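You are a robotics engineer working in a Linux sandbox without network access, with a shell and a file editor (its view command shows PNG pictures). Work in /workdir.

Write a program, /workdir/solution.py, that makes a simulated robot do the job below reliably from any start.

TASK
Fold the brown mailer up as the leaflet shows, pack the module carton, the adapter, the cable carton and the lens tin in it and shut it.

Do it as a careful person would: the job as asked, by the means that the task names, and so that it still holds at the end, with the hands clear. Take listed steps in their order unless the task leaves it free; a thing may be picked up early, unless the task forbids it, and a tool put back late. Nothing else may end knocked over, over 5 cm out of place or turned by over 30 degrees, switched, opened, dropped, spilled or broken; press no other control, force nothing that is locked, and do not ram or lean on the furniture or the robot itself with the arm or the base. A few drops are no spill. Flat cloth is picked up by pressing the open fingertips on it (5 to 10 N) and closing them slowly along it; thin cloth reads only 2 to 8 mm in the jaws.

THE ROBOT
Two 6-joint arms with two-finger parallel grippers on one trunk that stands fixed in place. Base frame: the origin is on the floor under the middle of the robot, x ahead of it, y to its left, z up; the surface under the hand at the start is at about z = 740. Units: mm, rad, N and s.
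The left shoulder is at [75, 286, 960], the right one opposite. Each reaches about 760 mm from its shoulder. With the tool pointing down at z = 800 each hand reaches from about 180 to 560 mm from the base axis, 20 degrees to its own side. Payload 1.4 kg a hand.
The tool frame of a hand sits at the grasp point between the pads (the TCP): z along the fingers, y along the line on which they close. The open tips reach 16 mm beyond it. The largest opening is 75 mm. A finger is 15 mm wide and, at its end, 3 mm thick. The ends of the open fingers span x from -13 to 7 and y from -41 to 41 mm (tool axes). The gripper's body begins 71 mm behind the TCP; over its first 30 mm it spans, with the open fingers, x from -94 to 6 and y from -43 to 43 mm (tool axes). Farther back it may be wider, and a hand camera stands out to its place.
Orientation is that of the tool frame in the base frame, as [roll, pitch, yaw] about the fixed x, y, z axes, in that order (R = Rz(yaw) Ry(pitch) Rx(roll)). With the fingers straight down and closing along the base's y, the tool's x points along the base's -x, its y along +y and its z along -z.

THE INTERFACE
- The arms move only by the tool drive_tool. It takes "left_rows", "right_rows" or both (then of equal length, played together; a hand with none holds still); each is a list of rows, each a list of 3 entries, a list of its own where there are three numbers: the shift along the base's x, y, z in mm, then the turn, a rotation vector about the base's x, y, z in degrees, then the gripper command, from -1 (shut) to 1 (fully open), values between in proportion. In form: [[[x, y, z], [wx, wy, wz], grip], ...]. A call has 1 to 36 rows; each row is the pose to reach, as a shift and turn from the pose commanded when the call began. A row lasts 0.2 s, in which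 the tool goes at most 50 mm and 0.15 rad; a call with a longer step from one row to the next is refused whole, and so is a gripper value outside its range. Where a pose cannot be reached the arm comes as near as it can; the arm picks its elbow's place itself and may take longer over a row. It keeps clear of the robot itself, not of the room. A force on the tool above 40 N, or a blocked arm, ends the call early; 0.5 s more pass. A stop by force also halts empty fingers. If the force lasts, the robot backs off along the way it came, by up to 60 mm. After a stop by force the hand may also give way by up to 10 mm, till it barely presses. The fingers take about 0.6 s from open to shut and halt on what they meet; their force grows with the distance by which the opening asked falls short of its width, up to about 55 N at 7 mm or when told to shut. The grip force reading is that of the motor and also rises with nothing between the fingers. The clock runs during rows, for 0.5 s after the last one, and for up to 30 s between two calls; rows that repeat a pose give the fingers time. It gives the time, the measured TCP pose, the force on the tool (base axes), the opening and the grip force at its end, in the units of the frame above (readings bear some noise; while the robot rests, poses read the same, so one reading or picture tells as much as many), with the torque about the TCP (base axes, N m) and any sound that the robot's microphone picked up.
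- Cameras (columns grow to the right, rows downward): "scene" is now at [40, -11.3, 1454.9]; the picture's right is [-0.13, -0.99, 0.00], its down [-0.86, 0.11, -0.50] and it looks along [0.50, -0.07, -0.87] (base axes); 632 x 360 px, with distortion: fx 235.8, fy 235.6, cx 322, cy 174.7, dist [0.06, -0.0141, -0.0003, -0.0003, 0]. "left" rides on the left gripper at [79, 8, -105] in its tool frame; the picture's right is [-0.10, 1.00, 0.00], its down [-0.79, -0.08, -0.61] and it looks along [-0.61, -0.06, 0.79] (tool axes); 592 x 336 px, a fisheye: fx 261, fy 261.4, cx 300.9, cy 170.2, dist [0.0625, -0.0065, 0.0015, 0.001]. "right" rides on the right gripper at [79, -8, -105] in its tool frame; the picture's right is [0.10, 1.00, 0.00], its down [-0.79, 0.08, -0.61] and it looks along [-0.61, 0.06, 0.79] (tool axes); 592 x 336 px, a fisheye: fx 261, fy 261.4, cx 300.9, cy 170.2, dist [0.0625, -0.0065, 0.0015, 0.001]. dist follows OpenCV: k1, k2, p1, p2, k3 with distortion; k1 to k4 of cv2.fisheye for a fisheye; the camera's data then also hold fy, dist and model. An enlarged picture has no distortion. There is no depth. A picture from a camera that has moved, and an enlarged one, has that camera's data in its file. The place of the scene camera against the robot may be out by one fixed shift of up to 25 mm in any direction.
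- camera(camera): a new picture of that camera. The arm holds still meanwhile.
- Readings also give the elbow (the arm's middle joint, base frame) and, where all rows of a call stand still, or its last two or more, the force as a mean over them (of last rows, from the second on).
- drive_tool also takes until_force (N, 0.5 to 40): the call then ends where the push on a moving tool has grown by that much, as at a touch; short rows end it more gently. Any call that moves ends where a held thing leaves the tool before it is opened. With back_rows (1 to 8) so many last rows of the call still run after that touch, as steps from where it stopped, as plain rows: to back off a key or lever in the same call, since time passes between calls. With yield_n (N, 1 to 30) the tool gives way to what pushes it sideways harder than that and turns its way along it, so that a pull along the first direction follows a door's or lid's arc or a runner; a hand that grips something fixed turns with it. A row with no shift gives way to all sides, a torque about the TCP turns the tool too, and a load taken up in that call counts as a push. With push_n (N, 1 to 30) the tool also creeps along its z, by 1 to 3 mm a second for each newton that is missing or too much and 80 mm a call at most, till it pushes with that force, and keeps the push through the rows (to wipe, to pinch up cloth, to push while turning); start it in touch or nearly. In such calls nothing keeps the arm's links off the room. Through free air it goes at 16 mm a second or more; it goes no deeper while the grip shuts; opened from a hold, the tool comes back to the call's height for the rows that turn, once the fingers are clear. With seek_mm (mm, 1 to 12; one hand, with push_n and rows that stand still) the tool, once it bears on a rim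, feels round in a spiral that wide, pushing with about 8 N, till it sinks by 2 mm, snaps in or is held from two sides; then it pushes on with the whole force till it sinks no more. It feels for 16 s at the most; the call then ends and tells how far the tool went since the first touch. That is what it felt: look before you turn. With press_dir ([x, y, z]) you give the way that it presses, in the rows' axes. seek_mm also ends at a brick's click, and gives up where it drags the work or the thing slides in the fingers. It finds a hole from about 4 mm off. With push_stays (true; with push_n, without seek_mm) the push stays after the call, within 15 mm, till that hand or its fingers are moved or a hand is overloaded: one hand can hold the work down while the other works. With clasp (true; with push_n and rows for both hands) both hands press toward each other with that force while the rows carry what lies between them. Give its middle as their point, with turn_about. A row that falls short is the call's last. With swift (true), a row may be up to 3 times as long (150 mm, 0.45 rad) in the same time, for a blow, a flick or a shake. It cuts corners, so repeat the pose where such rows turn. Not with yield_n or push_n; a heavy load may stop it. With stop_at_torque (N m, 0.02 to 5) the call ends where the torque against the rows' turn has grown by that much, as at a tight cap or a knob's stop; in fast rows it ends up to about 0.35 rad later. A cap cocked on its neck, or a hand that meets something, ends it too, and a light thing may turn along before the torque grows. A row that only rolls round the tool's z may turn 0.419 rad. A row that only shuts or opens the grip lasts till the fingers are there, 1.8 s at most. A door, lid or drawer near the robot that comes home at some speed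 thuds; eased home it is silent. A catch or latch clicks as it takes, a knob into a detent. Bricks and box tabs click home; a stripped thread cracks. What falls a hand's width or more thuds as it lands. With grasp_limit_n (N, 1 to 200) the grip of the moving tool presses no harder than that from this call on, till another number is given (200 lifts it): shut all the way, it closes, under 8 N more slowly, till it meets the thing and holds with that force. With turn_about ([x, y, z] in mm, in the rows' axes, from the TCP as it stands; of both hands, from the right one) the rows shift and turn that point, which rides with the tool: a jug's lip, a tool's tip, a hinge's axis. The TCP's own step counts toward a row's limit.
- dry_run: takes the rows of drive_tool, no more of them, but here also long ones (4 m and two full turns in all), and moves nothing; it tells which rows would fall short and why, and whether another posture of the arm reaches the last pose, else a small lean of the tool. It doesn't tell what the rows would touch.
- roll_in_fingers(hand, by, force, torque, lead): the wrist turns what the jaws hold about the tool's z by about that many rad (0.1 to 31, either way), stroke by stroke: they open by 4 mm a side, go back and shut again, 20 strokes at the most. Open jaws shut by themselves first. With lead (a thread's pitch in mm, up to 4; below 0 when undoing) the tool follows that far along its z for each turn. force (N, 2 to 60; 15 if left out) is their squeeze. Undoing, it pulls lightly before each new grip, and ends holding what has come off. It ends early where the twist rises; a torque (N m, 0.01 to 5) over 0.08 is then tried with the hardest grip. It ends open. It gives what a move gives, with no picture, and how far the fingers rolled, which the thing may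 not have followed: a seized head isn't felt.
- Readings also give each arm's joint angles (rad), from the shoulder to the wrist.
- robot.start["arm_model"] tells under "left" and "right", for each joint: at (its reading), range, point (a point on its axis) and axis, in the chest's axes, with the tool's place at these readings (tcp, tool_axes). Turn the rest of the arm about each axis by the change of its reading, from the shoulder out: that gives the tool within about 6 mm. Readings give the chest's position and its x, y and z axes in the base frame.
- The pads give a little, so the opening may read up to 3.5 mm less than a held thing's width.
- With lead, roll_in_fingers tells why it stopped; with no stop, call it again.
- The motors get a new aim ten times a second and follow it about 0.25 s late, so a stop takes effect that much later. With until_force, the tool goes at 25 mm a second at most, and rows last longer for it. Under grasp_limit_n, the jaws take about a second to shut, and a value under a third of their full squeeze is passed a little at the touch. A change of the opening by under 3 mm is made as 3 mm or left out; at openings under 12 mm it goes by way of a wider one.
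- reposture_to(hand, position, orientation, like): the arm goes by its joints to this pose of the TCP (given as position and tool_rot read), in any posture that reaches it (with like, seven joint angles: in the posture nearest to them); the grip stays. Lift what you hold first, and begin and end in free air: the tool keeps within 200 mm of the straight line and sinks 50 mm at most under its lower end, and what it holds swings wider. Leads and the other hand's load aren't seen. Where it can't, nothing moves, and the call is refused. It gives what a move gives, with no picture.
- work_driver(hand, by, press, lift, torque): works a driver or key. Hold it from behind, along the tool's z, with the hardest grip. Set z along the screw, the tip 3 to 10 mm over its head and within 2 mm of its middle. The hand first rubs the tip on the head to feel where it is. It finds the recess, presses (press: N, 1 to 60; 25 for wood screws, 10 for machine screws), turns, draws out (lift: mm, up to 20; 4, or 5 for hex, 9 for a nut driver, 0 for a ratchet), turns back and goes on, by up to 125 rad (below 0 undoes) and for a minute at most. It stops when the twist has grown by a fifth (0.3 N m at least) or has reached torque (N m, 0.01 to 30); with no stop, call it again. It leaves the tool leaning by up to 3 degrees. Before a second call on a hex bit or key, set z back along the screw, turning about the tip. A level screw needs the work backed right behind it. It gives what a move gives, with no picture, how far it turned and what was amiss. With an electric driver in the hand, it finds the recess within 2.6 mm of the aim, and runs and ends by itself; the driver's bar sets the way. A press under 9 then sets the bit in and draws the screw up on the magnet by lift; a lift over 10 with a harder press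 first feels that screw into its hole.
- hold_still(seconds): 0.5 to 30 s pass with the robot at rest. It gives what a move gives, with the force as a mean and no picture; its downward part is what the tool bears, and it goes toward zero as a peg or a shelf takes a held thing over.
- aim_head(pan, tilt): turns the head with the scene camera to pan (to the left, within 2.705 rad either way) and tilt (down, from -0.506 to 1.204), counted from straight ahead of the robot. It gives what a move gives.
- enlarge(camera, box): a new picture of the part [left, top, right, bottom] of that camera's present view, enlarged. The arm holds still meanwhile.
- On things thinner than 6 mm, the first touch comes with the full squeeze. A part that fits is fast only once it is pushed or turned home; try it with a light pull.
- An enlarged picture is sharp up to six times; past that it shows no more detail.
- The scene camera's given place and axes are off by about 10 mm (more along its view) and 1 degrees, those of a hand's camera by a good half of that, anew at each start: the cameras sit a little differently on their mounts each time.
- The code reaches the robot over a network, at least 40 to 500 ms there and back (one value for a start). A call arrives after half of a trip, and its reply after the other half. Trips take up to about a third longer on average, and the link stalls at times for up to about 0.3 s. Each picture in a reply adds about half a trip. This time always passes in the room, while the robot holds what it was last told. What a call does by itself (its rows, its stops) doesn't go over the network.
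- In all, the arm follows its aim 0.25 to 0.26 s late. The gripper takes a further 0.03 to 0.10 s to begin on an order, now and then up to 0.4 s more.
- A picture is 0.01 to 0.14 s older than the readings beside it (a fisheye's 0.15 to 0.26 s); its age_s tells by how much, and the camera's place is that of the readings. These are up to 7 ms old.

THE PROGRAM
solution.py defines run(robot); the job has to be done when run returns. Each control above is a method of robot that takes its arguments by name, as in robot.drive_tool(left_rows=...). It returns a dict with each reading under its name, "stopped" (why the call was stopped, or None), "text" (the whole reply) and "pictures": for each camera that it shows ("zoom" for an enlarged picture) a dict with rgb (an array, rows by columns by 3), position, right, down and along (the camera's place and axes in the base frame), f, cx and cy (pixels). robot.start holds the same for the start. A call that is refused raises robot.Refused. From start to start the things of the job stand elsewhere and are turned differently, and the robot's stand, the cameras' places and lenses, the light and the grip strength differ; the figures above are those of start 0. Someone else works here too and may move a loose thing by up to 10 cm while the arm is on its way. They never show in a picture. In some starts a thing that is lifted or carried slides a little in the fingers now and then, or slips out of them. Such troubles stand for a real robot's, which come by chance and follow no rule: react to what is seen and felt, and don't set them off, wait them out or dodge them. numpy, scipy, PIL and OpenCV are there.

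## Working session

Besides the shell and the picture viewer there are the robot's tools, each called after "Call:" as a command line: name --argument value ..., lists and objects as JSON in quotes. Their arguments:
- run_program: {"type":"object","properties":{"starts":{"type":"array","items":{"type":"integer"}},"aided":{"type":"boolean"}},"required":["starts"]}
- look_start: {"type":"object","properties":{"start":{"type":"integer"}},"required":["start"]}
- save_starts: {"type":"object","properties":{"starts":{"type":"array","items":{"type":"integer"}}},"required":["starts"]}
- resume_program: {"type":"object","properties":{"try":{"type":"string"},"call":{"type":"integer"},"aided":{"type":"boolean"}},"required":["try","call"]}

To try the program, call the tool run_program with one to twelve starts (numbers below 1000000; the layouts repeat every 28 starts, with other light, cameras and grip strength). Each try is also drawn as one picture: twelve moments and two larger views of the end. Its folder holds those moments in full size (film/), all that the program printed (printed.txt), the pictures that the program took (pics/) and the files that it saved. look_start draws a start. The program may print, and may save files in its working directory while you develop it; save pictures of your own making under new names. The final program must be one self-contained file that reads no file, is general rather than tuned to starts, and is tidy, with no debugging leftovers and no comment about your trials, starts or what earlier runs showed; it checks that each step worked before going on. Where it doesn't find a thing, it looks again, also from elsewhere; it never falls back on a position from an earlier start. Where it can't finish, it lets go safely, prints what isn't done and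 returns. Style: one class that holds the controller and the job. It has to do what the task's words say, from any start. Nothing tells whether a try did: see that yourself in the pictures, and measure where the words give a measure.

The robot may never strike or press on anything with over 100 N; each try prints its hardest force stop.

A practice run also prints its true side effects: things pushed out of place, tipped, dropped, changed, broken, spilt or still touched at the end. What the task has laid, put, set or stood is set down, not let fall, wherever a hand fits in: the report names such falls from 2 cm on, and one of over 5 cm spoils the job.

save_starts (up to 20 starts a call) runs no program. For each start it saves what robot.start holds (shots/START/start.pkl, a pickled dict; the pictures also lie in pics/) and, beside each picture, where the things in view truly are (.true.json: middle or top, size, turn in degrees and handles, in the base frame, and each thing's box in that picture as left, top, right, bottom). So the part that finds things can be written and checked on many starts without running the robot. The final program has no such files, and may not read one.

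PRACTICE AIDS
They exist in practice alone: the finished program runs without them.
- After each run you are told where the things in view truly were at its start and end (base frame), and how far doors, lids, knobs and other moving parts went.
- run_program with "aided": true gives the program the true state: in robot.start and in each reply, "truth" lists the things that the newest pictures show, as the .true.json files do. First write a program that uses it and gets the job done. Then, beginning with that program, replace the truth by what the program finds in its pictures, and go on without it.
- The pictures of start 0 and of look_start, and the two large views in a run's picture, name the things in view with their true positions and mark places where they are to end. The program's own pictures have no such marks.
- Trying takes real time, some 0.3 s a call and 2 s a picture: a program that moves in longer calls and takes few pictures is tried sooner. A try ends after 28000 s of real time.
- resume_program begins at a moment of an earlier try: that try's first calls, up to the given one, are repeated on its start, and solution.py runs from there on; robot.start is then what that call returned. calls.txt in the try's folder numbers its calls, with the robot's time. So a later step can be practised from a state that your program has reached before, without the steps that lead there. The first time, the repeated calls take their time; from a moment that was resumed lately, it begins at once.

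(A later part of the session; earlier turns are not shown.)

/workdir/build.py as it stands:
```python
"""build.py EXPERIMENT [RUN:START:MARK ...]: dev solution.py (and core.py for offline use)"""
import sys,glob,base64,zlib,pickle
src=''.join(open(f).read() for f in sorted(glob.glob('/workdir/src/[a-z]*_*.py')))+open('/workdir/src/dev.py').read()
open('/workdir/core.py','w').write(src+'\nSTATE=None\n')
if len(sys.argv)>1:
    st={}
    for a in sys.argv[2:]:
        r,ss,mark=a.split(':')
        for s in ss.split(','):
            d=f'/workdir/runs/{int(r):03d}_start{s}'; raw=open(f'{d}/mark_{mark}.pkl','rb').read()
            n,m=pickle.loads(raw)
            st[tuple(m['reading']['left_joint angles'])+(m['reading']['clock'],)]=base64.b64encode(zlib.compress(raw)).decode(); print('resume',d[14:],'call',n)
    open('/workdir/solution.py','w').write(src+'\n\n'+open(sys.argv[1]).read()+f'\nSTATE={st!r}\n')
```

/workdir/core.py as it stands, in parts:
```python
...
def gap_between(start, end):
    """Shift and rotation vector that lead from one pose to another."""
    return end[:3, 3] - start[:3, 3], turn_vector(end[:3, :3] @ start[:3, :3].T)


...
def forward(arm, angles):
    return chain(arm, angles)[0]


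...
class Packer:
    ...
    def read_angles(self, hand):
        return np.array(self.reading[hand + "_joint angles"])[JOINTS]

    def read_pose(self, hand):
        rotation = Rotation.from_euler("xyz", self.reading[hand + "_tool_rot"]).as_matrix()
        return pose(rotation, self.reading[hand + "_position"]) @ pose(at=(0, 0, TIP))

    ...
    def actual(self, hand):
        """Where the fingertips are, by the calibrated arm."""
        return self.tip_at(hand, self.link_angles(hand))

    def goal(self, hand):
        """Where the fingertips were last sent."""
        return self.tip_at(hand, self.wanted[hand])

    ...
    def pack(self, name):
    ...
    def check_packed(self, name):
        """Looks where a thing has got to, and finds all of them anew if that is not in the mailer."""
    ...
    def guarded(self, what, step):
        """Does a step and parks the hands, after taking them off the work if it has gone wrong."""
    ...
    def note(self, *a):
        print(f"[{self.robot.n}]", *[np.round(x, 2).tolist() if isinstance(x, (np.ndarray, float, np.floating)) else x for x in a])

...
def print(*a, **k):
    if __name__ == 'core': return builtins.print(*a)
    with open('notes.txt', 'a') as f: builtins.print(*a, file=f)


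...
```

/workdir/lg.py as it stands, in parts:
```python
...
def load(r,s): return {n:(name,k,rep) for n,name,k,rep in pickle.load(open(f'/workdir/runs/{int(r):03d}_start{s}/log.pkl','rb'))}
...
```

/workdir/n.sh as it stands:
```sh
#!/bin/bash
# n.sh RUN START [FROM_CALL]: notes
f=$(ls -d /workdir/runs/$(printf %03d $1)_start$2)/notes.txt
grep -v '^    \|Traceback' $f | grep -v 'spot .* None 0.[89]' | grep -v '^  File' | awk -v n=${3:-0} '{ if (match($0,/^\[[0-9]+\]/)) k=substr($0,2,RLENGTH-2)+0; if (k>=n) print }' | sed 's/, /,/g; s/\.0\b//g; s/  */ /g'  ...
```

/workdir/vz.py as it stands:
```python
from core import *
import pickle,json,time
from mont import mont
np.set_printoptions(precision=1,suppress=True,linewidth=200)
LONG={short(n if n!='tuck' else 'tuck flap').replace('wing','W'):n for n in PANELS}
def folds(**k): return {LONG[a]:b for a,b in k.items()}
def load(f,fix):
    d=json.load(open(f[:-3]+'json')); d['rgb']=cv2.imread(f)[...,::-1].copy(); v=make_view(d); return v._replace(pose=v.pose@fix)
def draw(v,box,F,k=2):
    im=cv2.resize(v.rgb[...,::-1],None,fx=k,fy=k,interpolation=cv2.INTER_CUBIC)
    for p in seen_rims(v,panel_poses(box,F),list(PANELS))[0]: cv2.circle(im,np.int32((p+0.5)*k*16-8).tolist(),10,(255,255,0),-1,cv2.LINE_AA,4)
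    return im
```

```bash
cd /workdir; cat src/a_head.py
```

```text
"""Folds a roll-end mailer from its flat blank, packs four things in it and shuts it.

Lengths are in mm and angles in degrees, but for joint angles and rotation vectors (rad).
A pose is a 4x4 matrix. A hand's pose is that of its fingertips. The mailer's frame has its
origin in the middle of the floor panel, u along the front wall, v toward the lid and w up.
"""
import re
from collections import namedtuple
from contextlib import suppress
from itertools import islice, product

import cv2
import numpy as np
from scipy.ndimage import center_of_mass, maximum_filter1d
from scipy.optimize import least_squares
from scipy.spatial.transform import Rotation

HANDS = ("left", "right")
SIDE = {"left": -1, "right": 1}
OTHER = {"left": "right", "right": "left"}
JOINTS = [0, 1, 3, 4, 5, 6]
TIP = 16.0
TABLE = 740.0
LAG = np.radians([0.33, 0.45, 0.45, 0.45, 0.4, 0.35])     # a joint trails its command by this much
PLAY = 0.0022                                             # rad, in each gear
STIFFNESS = np.array([80.0, 80.0, 80.0, 10.0, 10.0, 10.0])  # N m / rad, of the motors
FLEX = np.array([0.69, 0.69, 0.69, 6.2, 6.2, 6.2]) / 1000   # rad / N m, of the gears
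WEIGHTS = np.array([14.4, 9.6, 4.6, 3.9, 7.8])              # N, of the links from the upper arm out
OPENING = 76.0
WRIST = (-44, 0, -183)                                     # in the hand's frame
CARD = 3.0
UP = np.array([0, 0, 1.0])

HALF_OUTLINE = [
    (0, -102.8), (5.5, -104.3), (9.5, -108.3), (11, -113.8), (95, -113.8), (95, -112.2),
    (121.6, -110.3), (146.3, -96.3), (146.3, -63), (142.8, -59.3), (142.8, -58), (156.2, -58),
    (156.2, -53.8), (218, -50.8), (218, -41), (220.8, -38.5), (220.8, -21), (218, -18.5),
    (218, 18.5), (220.8, 21), (220.8, 38.5), (218, 41), (218, 50.8), (156.2, 53.8), (156.2, 58),
    (142.8, 58), (142.8, 59.3), (146.3, 63), (146.3, 96.5), (121.6, 110.6), (95, 112.5),
    (95, 114.7), (87.3, 114.7), (87.3, 117.3), (94.8, 118.4), (102.8, 122.2), (110.6, 128.2),
    (120.2, 138.6), (127.4, 148.8), (135.6, 163.4), (135.6, 200.6), (87.3, 217.8), (87.3, 224.2),
    (82.3, 224.2), (82.3, 254), (80.6, 263), (76, 270), (69.6, 274.4), (61, 276.2)]
OUTLINE = np.array(HALF_OUTLINE + [(-u, v) for u, v in HALF_OUTLINE[:0:-1]], float)
STANDING = {"front wall": (74, 100), "back wall": (70, 100)}  # their folds till the sides are locked
BLANK_MIDDLE, BLANK_RADIUS = np.array([0, 56.0, 0]), 145.0

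# Where the hands look at the blank from: inward, ahead and spin as in tilt(), then u, v and w.
SURVEY = [(40, -10, -60, 200, -70, 80), (0, -10, 0, 130, -50, 100), (-10, 10, 110, 180, -110, 80),
          (60, -10, 80, 160, 10, 80), (60, -10, 30, 120, 60, 90), (50, 40, -20, 130, -10, 90),
          (10, 60, -10, 130, 30, 80), (20, 70, 80, 180, 80, 170)]

Arm = namedtuple("Arm", "at limits points axes tip")
View = namedtuple("View", "rgb pose focal centre dist model")
Crease = namedtuple("Crease", "origin out up")
Panel = namedtuple("Panel", "parent crease corners sides rim along")
Thing = namedtuple("Thing", "size paint round hand berth")
Body = namedtuple("Body", "size round place")
Grasp = namedtuple("Grasp", "frame tip width")
Push = namedtuple("Push", "landing bearing length shift turn")

# Colours as logarithms of red and of blue over green, less those of the mat.
PAINTS = {"mat": (0, 0), "card": (0.44, -0.12), "white": (0.25, 0.18), "blue": (-0.18, 0.58),
          "yellow": (0.38, -0.8), "green": (-0.26, -0.18), "red": (1.0, 0.1)}
DARK, HIDDEN = len(PAINTS), len(PAINTS) + 1
THINGS = {"module carton": Thing((42, 66, 24), "white", False, "left", (-34, 26)),
          "adapter": Thing((40, 58, 18), "blue", False, "left", (-27, -21)),
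          "cable carton": Thing((38, 58, 17), "yellow", False, "right", (36, 27)),
          "lens tin": Thing((38, 38, 20), "green", True, "right", (36, -19))}

# Where the hands come near the table while they fold, in the mailer's frame.
HALF_ELBOW_ROOM = [(320, -170), (320, -75), (262, -75), (262, 130), (160, 130), (160, 290)]
MAP_CORNER, MAP_SIZE, MAP_STEP = np.array([150, -650]), (700, 1300), 2.5


class Trouble(Exception):
    """A step cannot be done."""


# ---------------------------------------------------------------- poses

def turn(vector):
    return cv2.Rodrigues(np.asarray(vector, float))[0]


def turn_vector(rotation):
    return Rotation.from_matrix(rotation).as_rotvec()


def rot_x(degrees):
    return turn([np.radians(degrees), 0, 0])


def rot_y(degrees):
    return turn([0, np.radians(degrees), 0])


def rot_z(degrees):
    return turn([0, 0, np.radians(degrees)])


def pose(rotation=np.eye(3), at=(0, 0, 0)):
    matrix = np.eye(4)
    matrix[:3, :3], matrix[:3, 3] = rotation, at
    return matrix


def invert(matrix):
    return pose(matrix[:3, :3].T, -matrix[:3, :3].T @ matrix[:3, 3])


def carry(matrix, points):
    return np.asarray(points, float) @ matrix[:3, :3].T + matrix[:3, 3]


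def nudge(six):
    return pose(turn(six[3:6]), six[:3])


def slide(u, v, degrees):
    return pose(rot_z(degrees), (u, v, 0))


def gap_between(start, end):
    """Shift and rotation vector that lead from one pose to another."""
    return end[:3, 3] - start[:3, 3], turn_vector(end[:3, :3] @ start[:3, :3].T)


def blend(start, end, share):
    shift, spin = gap_between(start, end)
    return pose(turn(spin * share) @ start[:3, :3], start[:3, 3] + shift * share)


def span(start, end):
    """How many rows it takes the robot at least to move a hand from one pose to another."""
    shift, spin = gap_between(backed(start, TIP), backed(end, TIP))
    return max(np.linalg.norm(shift) / 46, np.linalg.norm(spin) / 0.14)


def squared(matrix):
    left, _, right = np.linalg.svd(matrix)
    return left @ right


def unit(vector):
    vector = np.asarray(vector, float)
    return vector / (np.linalg.norm(vector, axis=-1, keepdims=True) + 1e-12)


def heading(matrix):
    return np.degrees(np.arctan2(matrix[1, 0], matrix[0, 0]))


def level(matrix):
    """The nearest pose of a card that lies on the table."""
    return pose(rot_z(heading(matrix)), (*matrix[:2, 3], TABLE + CARD / 2))


def wrap(degrees):
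    return (degrees + 180) % 360 - 180


def aim(along, camera_side):
    """Hand rotation with the fingers along one direction and the camera toward another."""
    z = unit(along)
    y = unit(np.cross(z, camera_side))
    return np.column_stack([np.cross(y, z), y, z])


def lean(degrees, toward, camera_side=None):
    """Hand rotation with the fingers off plumb, pointing to a bearing counted from v toward -u.
    The camera is level with the fingers on the robot's side, if no other side is given."""
    if camera_side is None:
        camera_side = rot_z(toward) @ (-np.sign(toward), 0, 0)
    return aim(rot_z(toward) @ rot_x(degrees) @ (0, 0, -1), camera_side)


def tilt(hand, inward, ahead, spin=0):
    """Hand rotation in the mailer's frame: from plumb with the camera toward the robot, the camera
    is spun to the hand's own side, and the fingers are pointed ahead and toward the middle."""
    s = SIDE[hand]
    return rot_y(s * inward) @ rot_x(ahead) @ rot_z(s * spin) @ aim((0, 0, -1), (0, -1, 0))


def swung(crease, degrees):
    """Direction from a crease along its panel at that fold, and the way the panel moves there."""
    c, s = np.cos(np.radians(degrees)), np.sin(np.radians(degrees))
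    out, up = np.array(crease.out, float), np.array(crease.up, float)
    return c * out + s * up, c * up - s * out


def grip_for(gap):
    return min(1, 2 * gap / OPENING - 1)


def backed(tip, distance):
    return tip @ pose(at=(0, 0, -distance))


def raised(place, height):
    return pose(at=(0, 0, height)) @ place


def hand_points(gap):
    """Points all over the fingers, the gripper's body and the camera, in the hand's frame."""
    sections = [(0, 6, 3), (12, 16, 4.5), (21, 24, 6), (32, 34, 9), (41, 44, 12), (52, 56, 16), (68, 94, 22)]
    fingers = [(x, side * (gap / 2 + y), -z) for z, width, thickness in sections
               for x in np.linspace(-width, 6, 2 + width // 14) for y in (0, thickness) for side in (1, -1)]
    body = [(x, y, -z) for x in range(-94, 7, 20) for y in np.linspace(-43, 43, 6) for z in (82, 111)]
    camera = [(x, y, -z) for x in (75, 97) for y in (-20, 0, 20) for z in (122, 146)]
    return np.array(fingers + body + camera)


def tip_corner(rotation, direction):
    """The point of the shut fingers' end that is foremost in a direction, in the hand's frame."""
    return np.clip(5 * np.asarray(direction, float) @ rotation, -1, 1) * (6, 3, 0)


def pad_tip(rotation, grip, side):
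    """The end of the pad of that finger which is on the given side, in the hand's frame."""
    return np.array([0, np.sign(rotation[:, 1] @ side) * (grip + 1) * OPENING / 4, 0])


# ---------------------------------------------------------------- arms

def make_arm(model, chest):
    tool = pose(squared(np.array(model["tool_axes"]).T), np.add(model["tcp"], chest))
    return Arm(np.array(model["at"])[JOINTS], np.array(model["range"])[JOINTS],
               np.array(model["point"])[JOINTS] + chest, unit(np.array(model["axis"])[JOINTS]),
               tool @ pose(at=(0, 0, TIP)))


def chain(arm, angles):
    """Fingertip pose, and a point on and the direction of each joint's axis."""
    link, points, axes = np.eye(4), np.empty((6, 3)), np.empty((6, 3))
    for i in range(6):
        points[i], axes[i] = carry(link, arm.points[i]), link[:3, :3] @ arm.axes[i]
        rotation = turn(arm.axes[i] * (angles[i] - arm.at[i]))
        link = link @ pose(rotation, arm.points[i] - rotation @ arm.points[i])
    return link @ arm.tip, points, axes


def forward(arm, angles):
    return chain(arm, angles)[0]


def jacobian(arm, angles):
    tip, points, axes = chain(arm, angles)
    return tip, np.vstack([np.cross(axes, tip[:3, 3] - points).T, axes.T])


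def sag(arm, angles):
    """How far the links' weight turns each joint beyond its motor."""
    tip, points, axes = chain(arm, angles)
    centres = np.vstack([(points[1:4] + points[2:5]) / 2, carry(tip, [WRIST, (-38, 0, -129)])])
    borne = np.triu(np.ones((6, 5)), -1) * WEIGHTS
    lever = (borne @ centres - borne.sum(1)[:, None] * points) / 1000
    torque = axes[:, 1] * lever[:, 0] - axes[:, 0] * lever[:, 1]
    return FLEX * torque + PLAY * np.tanh(torque / 0.06)


def digging(arm, angles, way):
    """How many newtons a drag of one newton adds to the push of a fingertip that slides this way on the table."""
    jac = jacobian(arm, angles)[1][:3]
    give = jac / STIFFNESS @ jac[2]
    return way @ give / give[2]


def corrected(arm, errors):
    """The arm with its joints' zeros and the seat of its base put right."""
    middle = pose(at=(400, 0, 800))
    seat = middle @ nudge(errors[6:12]) @ invert(middle)
    return Arm(arm.at - errors[:6], arm.limits, carry(seat, arm.points), arm.axes @ seat[:3, :3].T,
               seat @ arm.tip)


def joint_room(arm, margin):
    """The joints' ranges less a margin; the elbow stays a little bent."""
    low, high = arm.limits[:, 0] + margin, arm.limits[:, 1] - margin
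    low[2] = 0.3 + margin
    return low, high


def inverse(arm, goal, angles, margin=0.03):
    """Joint angles near the given ones that reach the goal, or None."""
    weight = np.array([1, 1, 1, 200, 200, 200.0])
    low, high = joint_room(arm, margin)
    for _ in range(40):
        tip, jac = jacobian(arm, angles)
        error = np.concatenate(gap_between(tip, goal)) * weight
        if np.abs(error).max() < 0.05:
            return angles
        jac = jac * weight[:, None]
        step = np.linalg.solve(jac.T @ jac + 25 * np.eye(6), jac.T @ error)
        angles = np.clip(angles + step * min(1, 0.4 / np.abs(step).max()), low, high)
    return None


def nearly(arm, goal, angles, margin=0.03):
    """Joint angles that bring the fingertips to the goal with the hand up to 12 degrees off, or None."""
    room = joint_room(arm, margin)
    fit = least_squares(lambda x: np.concatenate(gap_between(forward(arm, x), goal)) * (1, 1, 1, 20, 20, 20),
                        np.clip(angles, *room), bounds=room, max_nfev=30)
    return fit.x if np.linalg.norm(fit.fun[:3]) < 1 and np.linalg.norm(fit.fun[3:]) < 4.2 else None


# ---------------------------------------------------------------- pictures

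def make_view(picture):
    axes = squared(np.array([picture["right"], picture["down"], picture["along"]], float).T)
    return View(picture["rgb"], pose(axes, picture["position"]),
                np.array([picture["f"], picture.get("fy", picture["f"])]),
                np.array([picture["cx"], picture["cy"]]), picture.get("dist"), picture.get("model"))


def project(view, points, camera=None):
    """Pixels of points in the base frame."""
    local = carry(invert(view.pose if camera is None else camera), points)
    k = view.dist
    if view.model == "fisheye":
        radius = np.hypot(local[..., 0], local[..., 1]) + 1e-9
        t = np.arctan2(radius, local[..., 2])
        bent = t * (1 + t**2 * (k[0] + t**2 * (k[1] + t**2 * (k[2] + t**2 * k[3]))))
        flat = local[..., :2] * (bent / radius)[..., None]
    else:
        flat = local[..., :2] / np.maximum(local[..., 2:], 1e-3)
        if view.model:
            r2 = np.minimum((flat**2).sum(-1, keepdims=True), 4)
            flat = flat * (1 + k[0] * r2 + k[1] * r2**2 + k[4] * r2**3)
    return flat * view.focal + view.centre


def sample(image, pixels):
    pixels = np.clip(pixels, -1e4, 1e4).astype(np.float32)
    return cv2.remap(image, pixels[..., 0], pixels[..., 1], cv2.INTER_LINEAR)


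def top_view(view, corner, size, step, height):
    """The picture laid on a level plane; rows run along x and columns along y."""
    x, y = np.meshgrid(np.arange(0, size[0], step), np.arange(0, size[1], step), indexing="ij")
    grid = np.stack([x + corner[0], y + corner[1], np.full(x.shape, height)], -1)
    return sample(view.rgb, project(view, grid))


def card_map(rgb):
    """+1 on brown card, -1 on the green mat, 0 elsewhere."""
    r, g, b = np.moveaxis(rgb.astype(np.float32), -1, 0)
    total = r + g + b + 30
    brown = ((r - g) / total > 0.015) & ((g - b) / total > 0.02) & (b > 0.35 * r) & (total > 150)
    green = ((g - r) / total > 0.03) & (g > b) & (total > 110)
    return brown.astype(np.float32) - green


def outline_marks(polygon, step=5.0):
    """Points along an anticlockwise outline, with its direction and outward normal there."""
    points, along = [], []
    for start, end in zip(polygon, np.roll(polygon, -1, 0)):
        length = np.linalg.norm(end - start)
        if length >= 7:
            count = max(1, int((length - 3) / step))
            shares = (1.5 + (length - 3) * (np.arange(count) + 0.5) / count) / length
            points += [start + (end - start) * share for share in shares]
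            along += [(end - start) / length] * count
    points, along = np.array(points), np.array(along)
    zero = np.zeros(len(points))
    return np.c_[points, zero], np.c_[along, zero], np.c_[along[:, 1], -along[:, 0], zero]


def find_card_edges(view, points, along, outward, reach):
    """Looks across each expected edge for a step from card to mat."""
    pixels = project(view, points)
    tangent = project(view, points + along) - pixels
    normal = unit(np.c_[tangent[:, 1], -tangent[:, 0]])
    normal *= np.sign((normal * (project(view, points + outward) - pixels)).sum(1))[:, None]
    steps = np.arange(-reach - 4, reach + 4.01, 0.5)
    image = cv2.GaussianBlur(view.rgb.astype(np.float32), (0, 0), 0.7)
    strip = sample(image, pixels[:, None] + normal[:, None] * steps[None, :, None])
    kind = card_map(strip)
    fall = strip[:, 6:-10, 0] - strip[:, 10:-6, 0]
    score = fall / (strip[:, 6:-10, 0] + 20) * (kind[:, 2:-14] > 0) * (kind[:, 16:] < 0)
    rows, best = np.arange(len(points)), score.argmax(1)
    found = (score[rows, best] > 0.05) & (best > 0) & (best < score.shape[1] - 1)
    best = np.clip(best, 1, score.shape[1] - 2)
    a, b, c = (fall[rows, best + k] for k in (-1, 0, 1))
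    offset = steps[8:-8][best] + 0.5 * np.clip(0.5 * (a - c) / np.minimum(a - 2 * b + c, -1e-6), -1, 1)
    return found, (pixels + normal * offset[:, None])[found], normal[found]


def blank_marks(blank):
    points, along, outward = outline_marks(OUTLINE)
    return (carry(blank, points + (0, 0, CARD / 2)), along @ blank[:3, :3].T,
            outward @ blank[:3, :3].T)


def locate_camera(view, blank, search=True):
    """The camera's pose as the flat blank shows it, with the covariance of that; or None."""
    points, along, outward = blank_marks(blank)
    kind = cv2.GaussianBlur(card_map(view.rgb), (0, 0), 2)
    probes = np.stack([points - 7 * outward, points + 7 * outward])
    swings = np.radians(np.arange(-12, 12.1, 1.5))

    def contrast(camera):
        inside, outside = sample(kind, project(view, probes, camera))
        return (np.maximum(inside, 0) * np.maximum(-outside, 0)).sum()

    if search:
        view = view._replace(pose=max((view.pose @ pose(turn([a, b, c])) for a in swings for b in swings
                                       for c in swings[4:-4:2]), key=contrast))
    for reach in np.array([14, 10, 6, 3, 3]) * max(1, view.focal[0] / 400):
        found, pixels, normal = find_card_edges(view, points, along, outward, round(reach))
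        if found.sum() < 50:
            return None

        def misfit(six):
            seen = project(view, points[found], view.pose @ nudge(six))
            return np.r_[((seen - pixels) * normal).sum(1), six[:3] * 0.03, six[3:] * 6]

        fit = least_squares(misfit, np.zeros(6), loss="cauchy", f_scale=max(0.5, reach / 6),
                            x_scale=[1, 1, 1, 0.01, 0.01, 0.01])
        view = view._replace(pose=view.pose @ nudge(fit.x))
    if np.median(np.abs(fit.fun)) > 0.5:
        return None
    return view.pose, np.linalg.inv(fit.jac.T @ fit.jac + 1e-6 * np.eye(6))
```

```bash
cd /workdir; cat src/ab_items.py; cat lg.py tx.py ld.py
```

```text
# ---------------------------------------------------------------- the things to pack

def paint_map(rgb):
    """The number in PAINTS of each pixel's colour, which is judged against the mat's."""
    logs = np.log(cv2.GaussianBlur(rgb.astype(np.float32), (0, 0), 0.7) + 12)
    shades = np.dstack([logs[..., 0] - logs[..., 1], logs[..., 2] - logs[..., 1], logs[..., 1]])
    mat = card_map(rgb) < 0
    shades -= np.median(shades[mat], axis=0) if mat.sum() > 500 else (-0.27, -0.2, 5)
    paints = np.linalg.norm(shades[..., None, :2] - np.array(list(PAINTS.values())), axis=-1).argmin(-1)
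    paints[np.isin(paints, (paint("white"), paint("card"))) & (shades[..., 2] < -0.8)] = DARK
    return paints


def paint(name):
    return list(PAINTS).index(name)


def body_corners(body):
    """The corners of a thing's foot and of its top."""
    if body.round:
        foot = [rot_z(angle) @ (body.size[0] / 2, 0, 0) for angle in range(0, 360, 20)]
    else:
        foot = np.array([(1, 1, 0), (-1, 1, 0), (-1, -1, 0), (1, -1, 0)]) * body.size / 2
    return carry(body.place, foot), carry(body.place, foot + UP * body.size[2])


def close_up(view, image, point, half=150, scale=2.0):
    """A square view of an image around a point, with `scale` pixels to a millimetre there."""
    ray = point - view.pose[:3, 3]
    camera, distance = pose(aim(ray, view.pose[:3, 0]), view.pose[:3, 3]), np.linalg.norm(ray)
    across, down = np.meshgrid(*[(np.arange(2 * half) - half) / scale] * 2)
    grid = carry(camera, np.dstack([across, down, np.full(down.shape, distance)]))
    return View(sample(image, project(view, grid)), camera, scale * distance, half, None, None)


def fit_body(view, layers, body):
    """A thing's pose near the given one, and how well (up to 1) the picture bears it out.
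    The layers tell what may be a part of the thing, what has its own colour and what is ground."""
    near = close_up(view, layers, carry(body.place, UP * body.size[2]))
    near.rgb[..., :2] = cv2.morphologyEx(near.rgb[..., :2], cv2.MORPH_CLOSE, np.ones((9, 9)))

    def shape(points):
        hull = cv2.convexHull(np.int32(np.clip(project(near, points), -999, 999) * 16))
        return cv2.fillConvexPoly(np.zeros(near.rgb.shape[:2], np.uint8), hull, 1, 8, 4)

    def judge(x):
        foot, top = body_corners(body._replace(place=body.place @ slide(*x)))
        whole = shape(np.vstack([foot, top]))
        part, own = cv2.mean(near.rgb, shape(top) if body.round else whole)[:2]
        ring = cv2.dilate(whole, np.ones((17, 17))) - whole
        return part * min(1, 0.7 + own) + cv2.mean(near.rgb, ring)[2] - 1

    tries = [climb(judge, (0, 0, yaw), (6, 6, 12)) for yaw in ([0] if body.round else range(0, 180, 45))]
    best = climb(judge, max(tries, key=judge), (1, 1, 0 if body.round else 2))
    return judge(best), body._replace(place=body.place @ slide(*best))


def find_thing(view, paints, thing, corner, size, height=TABLE):
    """Score and body of the best match for a thing that stands within a rectangle, or (0, None).
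    The tin may lie with its bare underside up."""
    found = match_thing(view, paints, thing, corner, size, height)
    if thing.round and found[0] < 0.5:
        score, body = match_thing(view, paints, thing._replace(paint="white"), corner, size, height)
        return (score, body) if score > 0.7 else found
    return found


def match_thing(view, paints, thing, corner, size, height):
    own = np.float32(paints == paint(thing.paint))
    grey = np.isin(paints, (paint("white"), DARK, HIDDEN))
    ground = np.isin(paints, (paint("mat"), paint("card"), HIDDEN))
    layers, step, margin = np.float32(np.dstack([np.maximum(own, 0.9 * grey), own, ground])), 3.0, 60
    corner = np.subtract(corner, margin)
    plan = top_view(view._replace(rgb=layers), corner, np.add(size, 2 * margin), step, height + thing.size[2])
    middle, around = cv2.blur(plan, (9, 9)), cv2.blur(plan[..., 2], (37, 37))
    peaks = (middle[..., 0] * np.minimum(1, 4 * middle[..., 1]) * around)[20:-20, 20:-20].copy()
    width, length, thickness = thing.size
    lies = [thing.size, (thickness, length, width), (thickness, width, length)][:3 - thing.round]
    best = (0, None)
    for _ in range(3):
        _, peak, _, (column, row) = cv2.minMaxLoc(peaks)
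        if peak < 0.15:
            break
        cv2.circle(peaks, (column, row), 15, 0, -1)
        cell = np.add((row, column), 10) + center_of_mass(plan[row + 10:row + 31, column + 10:column + 31, 1])
        place = pose(at=(*(corner + step * cell), height))
        for lie, trust in zip(lies, (1, 0.88, 0.88)):
            if best[0] < 0.85:
                score, body = fit_body(view, layers, Body(np.array(lie), thing.round and lie == thing.size, place))
                best = max(best, (score * trust, body), key=lambda found: found[0])
    return best


# ---------------------------------------------------------------- the table's map

def cells(points):
    """Row and column of points on the map."""
    index = np.round((np.asarray(points)[..., :2] - MAP_CORNER) / MAP_STEP)
    return np.int32(np.clip(index, 0, np.divide(MAP_SIZE, MAP_STEP) - 1))


def patch(*polygons):
    """The map's cells within these polygons."""
    mask = np.zeros(np.int32(np.divide(MAP_SIZE, MAP_STEP)), np.uint8)
    for polygon in polygons:
        cv2.fillPoly(mask, [cells(polygon)[:, ::-1].copy()], 1)
    return mask


def disc(radius):
    return cv2.getStructuringElement(cv2.MORPH_ELLIPSE, (2 * round(radius / MAP_STEP) + 1,) * 2)


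def widened(layer, radius):
    return cv2.dilate(layer, disc(radius))


def shadow(eye, points):
    """What a convex thing hides of the table."""
    cast = eye + (points - eye) * (TABLE - eye[2]) / (points[:, 2:] - eye[2])
    return patch(cv2.convexHull(np.float32(cast[:, :2]))[:, 0])


def flat(place, outline):
    return carry(place, np.c_[outline, np.zeros(len(outline))])


def headroom(heights, tip, gap, laden=False):
    """How far a hand is above all that stands on the table."""
    points = carry(tip, hand_points(gap))
    if laden:
        points = np.vstack([points, tip[:3, 3] + [(x, y, -6) for x in (-30, 0, 30) for y in (-30, 0, 30)]])
    return (points[:, 2] - TABLE - heights[tuple(cells(points).T)]).min()


def grasp_on(body, bearing, degrees, short=0):
    """A grasp with the fingers leaning toward a bearing in the thing's frame, short of its middle."""
    slope, across = np.radians(degrees), np.radians(bearing)
    tip = pose(rot_y(-degrees) @ aim((0, 0, -1), (-1, 0, 0)),
               ((body.size[2] / 2 - 4) * np.tan(slope) - short, 0, 4.5 + 5 * np.sin(slope) ** 2))
    width = body.size[0] if body.round else body.size[int(abs(np.cos(across)) > 0.7)]
    return Grasp(body.place @ pose(rot_z(bearing)), tip, width)


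def berth_frame(thing, width):
    """Where a grasp's frame is to come in the mailer. In the back row the thing is tipped
    forward, which keeps the hand off the lid."""
    u, v = thing.berth
    if v < 0:
        return pose(rot_z(90), (u, v, CARD / 2))
    return pose(rot_x(18), (u, v - width / 2, CARD / 2)) @ pose(rot_z(0 if u < 0 else 180), (0, width / 2, 0))


# ---------------------------------------------------------------- pushing the flat blank
# Places on the table are complex numbers here; those on the blank count from its middle.

def spot_of(points):
    return np.asarray(points)[..., 0] + 1j * np.asarray(points)[..., 1]


def point_of(spots, height=TABLE):
    return np.stack([np.real(spots), np.imag(spots), np.full(np.shape(spots), height)], -1)


def make_pushes():
    """Ways to push with a fingertip on a straight piece of the blank's rim: where the tip lands, where
    it bears, and the blank's shift and turn along the way, as friction all over its face makes them."""
    def distance(point):
        return -cv2.pointPolygonTest(np.float32(OUTLINE), point[:2].tolist(), True)

    rows, shares = [], np.linspace(0, 1, 7)
    for point, along, outward in zip(*outline_marks(OUTLINE, 17)):
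        if all(13 < distance(point + 15 * outward + side * along) < 16.5 for side in (-8, 0, 8)):
            contact, out = spot_of(point - BLANK_MIDDLE), spot_of(outward)
            for slant, length in product((-0.4, 0, 0.4), (8, 15, 25, 40, 60, 90, 130, 180, 250)):
                force = -out * np.exp(1j * slant)
                spin = (np.conj(contact) * force).imag / BLANK_RADIUS**2
                way = shares * length / abs(force + 1j * spin * contact)
                rows.append((contact + 15 * out, contact + 5 * out, length,
                             force * way * np.exp(0.5j * spin * way) * np.sinc(spin * way / (2 * np.pi)), spin * way))
    return Push(*map(np.array, zip(*rows)))


PUSHES = make_pushes()


def blank_state(box):
    return spot_of(carry(box, BLANK_MIDDLE)), np.radians(heading(box))


def blank_at(middle, yaw):
    return pose(rot_z(np.degrees(yaw)), point_of(middle, TABLE + CARD / 2)) @ pose(at=-BLANK_MIDDLE)


def pushed(middle, yaw, stages):
    """The blank's middle and yaw and the fingertip's place at these stages of every push."""
    middles, yaws = middle + np.exp(1j * yaw) * PUSHES.shift[:, stages], yaw + PUSHES.turn[:, stages]
    return middles, yaws, middles + np.exp(1j * yaws) * PUSHES.bearing[:, None]


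def blank_miss(middle, yaw, goal):
    """How far the blank is from its goal; up to 9 is near enough."""
    shift, spin = middle - blank_state(goal)[0], wrap(np.degrees(yaw) - heading(goal))
    return np.sqrt(shift.real**2 + (0.4 * shift.imag) ** 2 + (2.2 * spin) ** 2)
import pickle,sys,glob,numpy as np
np.set_printoptions(precision=1,suppress=True,linewidth=200)
def load(r,s): return {n:(name,k,rep) for n,name,k,rep in pickle.load(open(f'/workdir/runs/{int(r):03d}_start{s}/log.pkl','rb'))}
if __name__=='__main__':
    L=load(*sys.argv[1:3])
    for n in range(int(sys.argv[3]),int(sys.argv[4])+1):
        name,k,r=L[n]
        print(n,name[:5],{a[0]:len(b) for a,b in k.items() if 'rows' in a},*[f"| {h[0]} {np.array(r[h+'_position'])} F{np.array(r[h+'_force'])} g{r[h+'_finger_gap']}" for h in('left','right') if h+'_position' in r])
import sys
from lg import load
L=load(*sys.argv[1:3])
for n in map(int,sys.argv[3:]):
    name,k,r=L[n]; print(n,name,{a:len(b) for a,b in k.items() if 'rows' in a},[l[:420] for l in r['text'].split('\n') if not l.startswith(('left_','right_','chest','head','clock','picture')) and 'joints allow' not in l][:3])
from vz import *
import glob
def state(run,start,mark):
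    n,d=pickle.load(open(f'runs/{run:03d}_start{start}/mark_{mark}.pkl','rb'))
    p=Packer.__new__(Packer); p.__dict__.update(d)
    class R: n=0; known={}; fresh={}; truth=[]
    p.robot=R()
    p.arms={h:Arm(*a) for h,a in p.arms.items()}; p.true={h:Arm(*a) for h,a in p.true.items()}; p.scene=View(*p.scene); revive(p)
    return p
def pics(run,start):
    """call number -> picture file"""
    L=pickle.load(open(f'runs/{run:03d}_start{start}/log.pkl','rb'))
    calls=[n for n,name,k,r in L if name in('camera','enlarge')]
    fs=[f for f in sorted(glob.glob(f'runs/{run:03d}_start{start}/pics/*.png'),key=lambda f:int(f.split('/')[-1].split('_')[0])) if not f.split('/')[-1].startswith('000')]
    return L,calls,fs
COL=np.array([(60,160,60),(60,100,150),(255,255,255),(255,80,0),(0,230,230),(0,255,0),(0,0,255),(0,0,0),(200,0,200)],np.uint8)
```

```bash
cd /workdir; ./n.sh 85 49 375 | head -40; python3 lg.py 85 49 388 406; python3 - <<'P'
from lg import load
import numpy as np
L=load(85,49)
for n in range(388,404):
    name,k,r=L[n]
    if 'left_joint angles' in r: print(n,np.round(r['left_joint angles'],3).tolist(), r['left_elbow'])
P
```

```text
[375] down [-11.34,5.01,-2.14] [[603,220,749]]
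[376] holds 39.5 40
[377] holds 39.5 40
[377] move adapter to [565,260] -4.25
[379] holds 39.5 40
[386] inspect 937 [415.42,8.46] -87.62 L=0/-1
[392] packed? adapter [-245.1,159.26,-1.5] 176.62
[394] spot adapter left 0.9 [564.27,257.11] 86
[400] spot adapter left 0.82 [565.74,259.29] 89
[401] STOP stopped in row 6 (left hand): the force on the tool passed its limit at 40 N (the readings
packing the adapter: a move was cut short: stopped in row 6 (left hand): the force on the tool passed its limit at 40 N (the readings are from after the stop); the comman
[407] inspect 939 [415.35,8.46] -87.62 L=0/-1
[413] packed? adapter [-247.69,200.26,-1.5] -156.38
[415] spot adapter left 0.78 [589.21,255.12] -175.67
packing the adapter: the hand cannot get at the adapter
[424] inspect 939 [415.28,8.46] -87.62 L=0/-1
[430] packed? adapter [-237.59,222.81,-1.5] 179.29
[432] spot adapter left 0.91 [628.94,256.01] 88.33
[437] spot adapter left 0.92 [629.97,257.42] 90
[438] down [3.35,1.01,3.39] [[634,261,749]]
[439] holds 39.5 40
[440] holds 39.5 40
[440] move adapter to [565,260] -4.25
[445] holds 39.5 40
[452] inspect 937 [415.22,8.45] -87.49 L=0/-1
[458] packed? adapter [-244.49,155.69,-1.5] 174.49
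[460] spot adapter left 0.89 [558.78,257.52] 85
[466] spot adapter left 0.89 [558.58,256.41] 85.67
[467] down [-1.14,-1.2,-1.93] []
[468] holds 57.4 58
[469] holds 57.4 58
[470] holds 57.4 58
[472] holds 57.4 58
[479] inspect 914 [415.15,8.46] -87.47 L=0/-1
[480] packed? adapter [-29.71,-27.96,1.5] 88.14
MARK packing_the_adapter call 480 clock 977.2
[482] spot cable carton right 0.92 [506.06,-388.99] 91
[486] spot cable carton right 0.92 [506.27,-389.31] 90.33
[487] down [1.14,0.69,1.37] [[517,-385,748]]
[488] holds 36.9 38
388 enlar {}
389 enlar {}
390 enlar {}
391 enlar {}
392 enlar {}
393 drive {'l': 30} | l [567.  296.3 819.9] F[-3.9  0.1 -0.9] g74.9 | r [ 261.5 -400.4  979. ] F[0.2 0.1 0.3] g0.0
394 camer {}
395 drive {'l': 2} | l [567.2 279.6 785.5] F[7.  0.9 0.3] g74.9 | r [ 261.5 -400.4  979. ] F[0.5 0.7 0.1] g0.0
396 drive {'l': 2} | l [564.3 277.3 783.9] F[-5.4 -1.3  0. ] g74.9 | r [ 261.5 -400.4  979. ] F[ 0.7  0.5 -0.1] g0.0
397 drive {'l': 2} | l [563.2 278.4 780.8] F[ 1.4  0.5 -0.2] g74.9 | r [ 261.5 -400.4  979. ] F[-0.9  0.7  0. ] g0.0
398 drive {'l': 2} | l [560.2 277.6 777.3] F[-4.1 -0.2  0. ] g74.9 | r [ 261.5 -400.4  979. ] F[1.5 0.3 0.2] g0.0
399 drive {'l': 2} | l [560.1 276.7 777.2] F[-2.2 -0.4  1.4] g74.9 | r [ 261.5 -400.4  979. ] F[1.1 0.  0.8] g0.0
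400 camer {}
401 drive {'l': 6} | l [571.2 269.6 759.5] F[1.2 0.4 0.7] g74.9 | r [ 261.7 -400.1  979. ] F[-0.2 -0.2  0.9] g0.0
402 drive {'l': 4} | l [571.1 269.6 759.4] F[ 0.4  0.3 -0.4] g74.9 | r [ 261.7 -400.1  979. ] F[0.  0.4 0.8] g0.0
403 drive {'l': 7} | l [569.8 270.2 833.6] F[ 2.1  0.5 -0.5] g74.9 | r [ 261.7 -400.1  979. ] F[ 1.1 -0.1 -0.1] g0.0
404 drive {'r': 4} | l [569.9 270.4 833.4] F[-2.1 -0.1 -1. ] g74.9 | r [ 261.  -401.2  978.8] F[0.9 0.4 1.1] g0.0
405 drive {'l': 28} | l [253.7 408.6 975.7] F[2.2 1.1 0.7] g74.9 | r [ 261.  -401.2  978.8] F[1.6 0.6 0.2] g0.0
406 camer {}
393 [-0.024, 1.012, 0.0, 0.935, 1.145, 1.22, -1.604] [303.9, 305.9, 1100.0]
395 [0.005, 1.061, 0.0, 0.984, 1.059, 1.211, -1.635] [310.0, 299.0, 1089.1]
396 [0.009, 1.077, 0.0, 0.96, 1.091, 1.204, -1.632] [312.1, 298.1, 1085.0]
397 [0.005, 1.082, 0.0, 0.96, 1.091, 1.201, -1.628] [313.1, 299.1, 1083.9]
398 [0.005, 1.101, 0.0, 0.939, 1.115, 1.196, -1.637] [314.7, 299.1, 1078.9]
399 [0.007, 1.107, 0.0, 0.93, 1.122, 1.197, -1.63] [316.0, 298.1, 1077.9]
401 [0.023, 1.121, 0.0, 0.974, 1.0, 1.203, -1.573] [318.1, 293.9, 1075.0]
402 [0.023, 1.121, 0.0, 0.974, 1.0, 1.203, -1.573] [318.1, 293.9, 1075.0]
403 [0.021, 1.051, 0.0, 0.81, 1.243, 1.203, -1.574] [308.8, 295.1, 1091.1]
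```

```bash
cd /workdir; python3 tx.py 85 49 401 395; ./n.sh 85 49 330 | head -22; python3 - <<'P'
from lg import load
import numpy as np
L=load(85,49)
for n in (393,395,396,397,398,399,401):
    print(n,np.round(L[n][1]['left_rows'][-1][0],1),np.round(L[n][1]['left_rows'][-1][1],1))
print(np.round([r[0]+r[1] for r in L[401][1]['left_rows']],1))
print(L[401][2]['text'][:1500])
P
```

```text
401 drive_tool {'left_rows': 6} ['stops so far: 1, the hardest at 40 N', 'stopped in row 6 (left hand): the force on the tool passed its limit at 40 N (the readings are from after the stop); the commanded pose is now the measured one']
395 drive_tool {'left_rows': 2} []
[335] inspect 947 [415.28,8.45] -87.52/90/84/95
MARK rolling_the_right_wall call 335 clock 741.3
[344] spot module carton left 0.95 [579.96,291.23] 89
[350] spot module carton left 0.97 [580.59,292.17] 89.67
[351] down [4.66,1.65,0.74] [[584,297,752]]
[352] holds 41 42
[353] holds 41 42
[354] holds 41 42
[358] holds 41 42
[365] inspect 938 [415.22,8.45] -87.5 L=0/-1
[366] packed? module carton [-39.07,22.86,1.5] 88.5
MARK packing_the_module_carton call 366 clock 794
[368] spot adapter left 0.89 [596.38,212.52] 21
[374] spot adapter left 0.88 [596.52,210.15] -160.33
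[375] down [-11.34,5.01,-2.14] [[603,220,749]]
[376] holds 39.5 40
[377] holds 39.5 40
[377] move adapter to [565,260] -4.25
[379] holds 39.5 40
[386] inspect 937 [415.42,8.46] -87.62 L=0/-1
[392] packed? adapter [-245.1,159.26,-1.5] 176.62
[394] spot adapter left 0.9 [564.27,257.11] 86
393 [ 318.1 -119.3 -153.8] [-16.8 -16.1 -91.1]
395 [ -0.2 -16.4 -36.4] [ 0.  0. -3.]
396 [-2.1 -2.6  0.3] [-0.6  1.1  0.3]
397 [-2.   2.6 -3.7] [-0.2  0.9  0.2]
398 [-2.1 -0.9 -3.7] [-0.1  0.8 -0.4]
399 [-3.2  0.6 -3.9] [0.6 1.3 0.7]
401 [  1.1 -12.7 -34.1] [ 0.  -0.7  2.9]
[[ -0.3  -3.7  -9.9  -0.   -0.1   0.5]
 [  0.1  -6.  -15.9  -0.   -0.3   1.1]
 [  0.5  -8.3 -21.9  -0.   -0.5   1.7]
 [  0.8 -10.5 -28.   -0.   -0.6   2.3]
 [  1.1 -12.7 -34.1   0.   -0.7   2.9]
 [  1.1 -12.7 -34.1   0.   -0.7   2.9]]
clock: 850.0
left_position: [571.2, 269.6, 759.5]
left_tool_rot: [3.089, 0.368, 1.528]
left_force: [1.2, 0.4, 0.7]
left_moment: [0.01, 0.0, -0.01]
left_finger_gap: 74.9
left_gripper_force: 0.2
left_joint angles: [0.023, 1.121, 0.0, 0.974, 1.0, 1.203, -1.573]
left_elbow: [318.1, 293.9, 1075.0]
right_position: [261.7, -400.1, 979.0]
right_tool_rot: [-3.138, 0.009, 3.121]
right_force: [-0.2, -0.2, 0.9]
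right_moment: [0.01, 0.0, 0.0]
right_finger_gap: 0.0
right_gripper_force: 41.3
right_joint angles: [-0.389, -0.033, 0.0, 1.862, 1.304, 1.571, -0.368]
right_elbow: [69.8, -304.0, 1224.0]
left joints allow a turn about the tool's z of: [0.349, -0.873]
chest position: [0.1, -0.1, 960.0]
chest axes: [[1.0, 0.0, 0.0], [0.0, 1.0, 0.0], [0.0, 0.0, 1.0]]
head pan, tilt: [0.0, 1.002]
stops so far: 1, the hardest at 40 N
stopped in row 6 (left hand): the force on the tool passed its limit at 40 N (the readings are from after the stop); the commanded pose is now the measured one
```

```bash
cd /workdir; cat > drift.py <<'P'
import sys,pickle,numpy as np
from scipy.spatial.transform import Rotation as R
from lg import load
np.set_printoptions(precision=1,suppress=True,linewidth=200)
def drift(run,start,h):
    L=load(run,start); cmd=None; out=[]
    for n in sorted(L):
        name,k,r=L[n]
        if h+'_position' not in r: continue
        P,Q=np.array(r[h+'_position']),R.from_euler('xyz',r[h+'_tool_rot'])
        if cmd is None: cmd=(P,Q); continue
        if name=='drive_tool' and h+'_rows' in k:
            row=k[h+'_rows'][-1]; cmd=(cmd[0]+row[0],R.from_rotvec(np.radians(row[1]))*cmd[1])
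        flag=''
        if r.get('stopped') or name=='reposture_to': cmd=(P,Q); flag='STOP '+str(r.get('stopped'))[:70]
        if 'out of reach' in r['text']: flag+=' SHORT'
        out.append((n,P,P-cmd[0],np.degrees((Q*cmd[1].inv()).as_rotvec()),np.array(r[h+'_force']),flag,h+'_rows' in k))
    return out
if __name__=='__main__':
    for n,P,d,a,F,flag,m in drift(*sys.argv[1:4]):
        if int(sys.argv[4])<=n<=int(sys.argv[5]) and (m or flag): print(n,P,d,a,F,flag)
P
python3 drift.py 85 49 left 290 404
```

```text
290 [407.1 102.1 867.6] [-1.2  1.3 -3.7] [ 0.4  0.3 -0.2] [-1.3  1.1 -3.1] 
291 [391.1 208.2 867.4] [-0.4 -1.  -1.2] [ 0.5  0.1 -0.1] [-2.2  0.2 -0.2] 
293 [256.8 409.3 978.1] [ 0.7 -1.7 -3.1] [-0.3  0.2 -0.3] [-0.1 -0.3 -1.1] 
296 [411.   29.6 833.3] [-2.2  1.9 -0. ] [ 0.7 -0.  -0.4] [-2.3  2.3  1.3] 
297 [408.8  29.5 774.9] [ 1.4 -1.3  3. ] [-0.1 -0.5 -0.1] [-0.2 -0.1  2.3] 
298 [404.4  32.2 762.1] [ 59.  -47.8  54.1] [-10.7 -12.4   0.4] [ 0.  -0.3 14.8] 
321 [407.9  28.5 767.8] [0. 0. 0.] [0. 0. 0.] [ 0.9 -0.9  1.9] STOP stopped in row 4 (right hand): the held thing left the tool; the comma
322 [403.7  31.8 761.6] [ 58.7 -48.1  53.8] [-11.  -12.1   0.4] [-0.6  0.5 17.2] 
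324 [409.1  27.9 767.8] [0. 0. 0.] [0. 0. 0.] [-0.2  0.5  1.3] STOP stopped in row 4 (right hand): the held thing left the tool; the comma
325 [403.8  30.4 761.5] [ 59.1 -50.3  54.5] [-11.3 -12.1   0.2] [-1.6  2.3 18.2] 
332 [405.5  36.2 835.1] [ -7.6   4.1 -10.6] [ 1.1  1.7 -0. ] [ 0.1  0.8 -1.7] 
333 [252.2 413.5 972. ] [-4.2  3.9 -7.9] [ 1.3  1.1 -0.3] [1.3 1.4 0.4] 
343 [565.2 294.2 819.3] [-6.8  3.9 -9.3] [1.3 1.5 0.1] [ 8.  -0.1  0.2] 
345 [577.4 296.7 788.6] [-6.7  3.6 -5.3] [1.3 1.5 0.2] [-4.1  1.1  0.2] 
346 [577.4 296.8 794.3] [ -7.9   2.5 -12.4] [ 1.7  2.  -0.5] [ 7.6  0.3 -1.5] 
347 [580.1 295.9 796.9] [-5.   2.6 -3.2] [1.6 0.8 0. ] [-4.6 -0.6 -1.1] 
348 [580.5 294.7 793.4] [-5.9  3.3 -6.5] [ 1.5  1.1 -0.3] [-3.3  0.2 -0.3] 
349 [582.9 295.2 798.7] [-4.5  4.3 -3.9] [1.2 0.8 0.2] [-13.3  -0.3  -0.2] 
351 [591.1 297.2 762. ] [-5.3  2.1 -5.1] [ 1.1  1.1 -0.5] [ 3.6 -0.4  0.3] 
352 [591.4 297.2 761.4] [-4.8  2.1 -5.6] [ 1.   1.1 -0.1] [ 1.4 -1.2  0.8] 
353 [584.4 298.5 791.6] [-5.8  2.1 -9.1] [ 1.   1.2 -0.2] [ 2.2  0.  -1.8] 
354 [376.6 248.1 795.8] [-6.4  5.8 -8.1] [ 1.3 -0.5  1.1] [ 3.5 -0.1 -1.6] 
355 [408.4  43.2 837.9] [-6.3  5.  -6.4] [ 1.  -1.1  0.1] [-3.6  4.7 -0.7] 
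356 [413.4  46.2 837.8] [-6.2  3.9 -6.3] [ 1.  -1.3  0.5] [-0.8  0.2 -1.2] 
357 [412.5  43.4 839.8] [-6.6  5.2 -9. ] [ 1.3 -1.   0.4] [-1.4  1.3 -1.8] 
358 [414.6  39.8 845.7] [-6.   5.8 -8.8] [ 1.6 -0.9  0.3] [ 1.5 -1.9 -0.3] 
359 [430.6  41.6 793.4] [-7.8  5.1 -5.7] [ 1.3 -0.9  0.6] [-0.9 -0.1  0.4] 
360 [438.4  40.2 773.8] [-5.4  3.4 -1.4] [ 1.2 -1.5  0.4] [-2.9  1.5  1.7] 
361 [438.7  40.  774. ] [-4.9  3.1 -1.1] [ 1.  -1.6  0.4] [-1.1 -0.2  2.2] 
362 [437.7  43.4 845. ] [ -6.5   4.5 -10.4] [ 1.1 -0.9  0.4] [ 0.  -0.5 -1.5] 
363 [248.7 411.9 970.4] [-4.3  4.4 -6.6] [ 1.6  1.  -0.6] [3.9 1.4 1. ] 
367 [584.6 249.1 820.1] [-4.3  4.8 -3.4] [ 1.9 -1.2  0.8] [-3.  -0.1 -0.7] 
369 [593.6 235.9 788.6] [-5.9  4.7 -3.5] [ 1.3 -0.8  0.3] [-12.7   0.2   0.8] 
370 [590.1 234.5 784.6] [-4.1  3.7 -3.4] [ 1.8 -1.2  0.4] [-1.2  0.2 -0.3] 
371 [587.2 236.2 780.3] [-4.6  2.6 -3.6] [ 1.9 -0.9 -0. ] [ 7.9 -1.8 -1. ] 
372 [587.  235.  780.3] [-4.3  3.3 -3.1] [ 1.8 -0.9  0.6] [ 7.2  0.1 -0.6] 
373 [586.2 233.6 780.9] [-4.5  4.4 -4.2] [ 1.5 -0.9  0.6] [-3.7 -0.6  0.7] 
375 [591.5 220.3 760.2] [-7.5  9.9  6. ] [ 1.8 -0.3  1.3] [-5.5  2.2  4.9] 
376 [599.6 218.4 759.6] [0.8 8.  5.5] [ 1.9 -2.1  0.9] [-0.8  1.3  3.5] 
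377 [591.3 217.1 785.3] [ -7.5   5.4 -12.7] [1.9 0.1 0.5] [-1.3 -0.1 -1.6] 
378 [561.9 269.  788.9] [ -7.9   2.4 -10.1] [1.4 1.7 0. ] [ 7.  -0.4 -1.5] 
379 [570.  264.2 798.9] [-10.6   4.9 -13.5] [1.7 2.4 0.4] [-1.2  0.5 -0.7] 
380 [566.7 263.3 770.5] [-5.9  3.7 -4. ] [1.3 1.1 0.3] [ 0.9 -0.2  1.1] 
381 [567.1 263.4 761.1] [-0.8  3.6  2. ] [1.2 0.  0.3] [ 0.1 -0.4  1.8] 
382 [566.5 259.  761.2] [-1.2 -0.8  2.2] [ 0.7  0.  -0. ] [ 0.2 -1.6  3.1] 
383 [569.4 261.9 799.4] [ -6.5   1.4 -10.2] [1.3 1.6 0.2] [ 8.4 -0.7 -1.1] 
384 [249.8 413.  970.8] [-3.4  3.3 -7.1] [ 1.2  1.2 -0.2] [-1.5 -1.6 -1.9] 
393 [567.  296.3 819.9] [-4.3  5.9 -4.2] [ 1.7 -1.6  0.9] [-3.9  0.1 -0.9] 
395 [567.2 279.6 785.5] [-3.9  5.6 -2.2] [ 1.2 -1.8  0.5] [7.  0.9 0.3] 
396 [564.3 277.3 783.9] [-4.6  5.9 -4.1] [ 1.3 -1.5  0.2] [-5.4 -1.3  0. ] 
397 [563.2 278.4 780.8] [-3.7  4.4 -3.4] [ 1.3 -2.   0.4] [ 1.4  0.5 -0.2] 
398 [560.2 277.6 777.3] [-4.6  4.4 -3.2] [ 1.2 -1.7  0.3] [-4.1 -0.2  0. ] 
399 [560.1 276.7 777.2] [-1.5  2.9  0.6] [ 0.7 -2.6 -0.2] [-2.2 -0.4  1.4] 
401 [571.2 269.6 759.5] [0. 0. 0.] [0. 0. 0.] [1.2 0.4 0.7] STOP stopped in row 6 (left hand): the force on the tool passed its limit a
402 [571.1 269.6 759.4] [ 0.2 -0.  -0. ] [-0.  -0.1 -0. ] [ 0.4  0.3 -0.4] 
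403 [569.8 270.2 833.6] [-2.5 -1.  -6.8] [ 0.   1.1 -0. ] [ 2.1  0.5 -0.5] 
```

```bash
cd /workdir; cat > x.py <<'P'
def experiment(p):
    p.mark=lambda n:None
    old=p.move
    def move(*a,**k):
        try: old(*a,**k)
        finally:
            if 'left' in k and p.goal('left')[2,3]<830:
                d,s=gap_between(p.goal('left'),p.actual('left')); m=gap_between(forward(p.arms['left'],p.read_angles('left')),p.read_pose('left'))
                p.note('  mv',np.round(p.goal('left')[:3,3]),np.round(d,1),np.round(np.degrees(s),1),'bias',np.round(p.bias['left']*1000),'model',np.round(m[0],1),np.round(np.degrees(m[1]),1))
    p.move=move
    for k in range(2):
        p.guarded('x',lambda:p.pack('adapter')); p.check_packed('adapter')
P
python3 build.py x.py 85:49:packing_the_module_carton
```

```text
resume 085_start49 call 366
```

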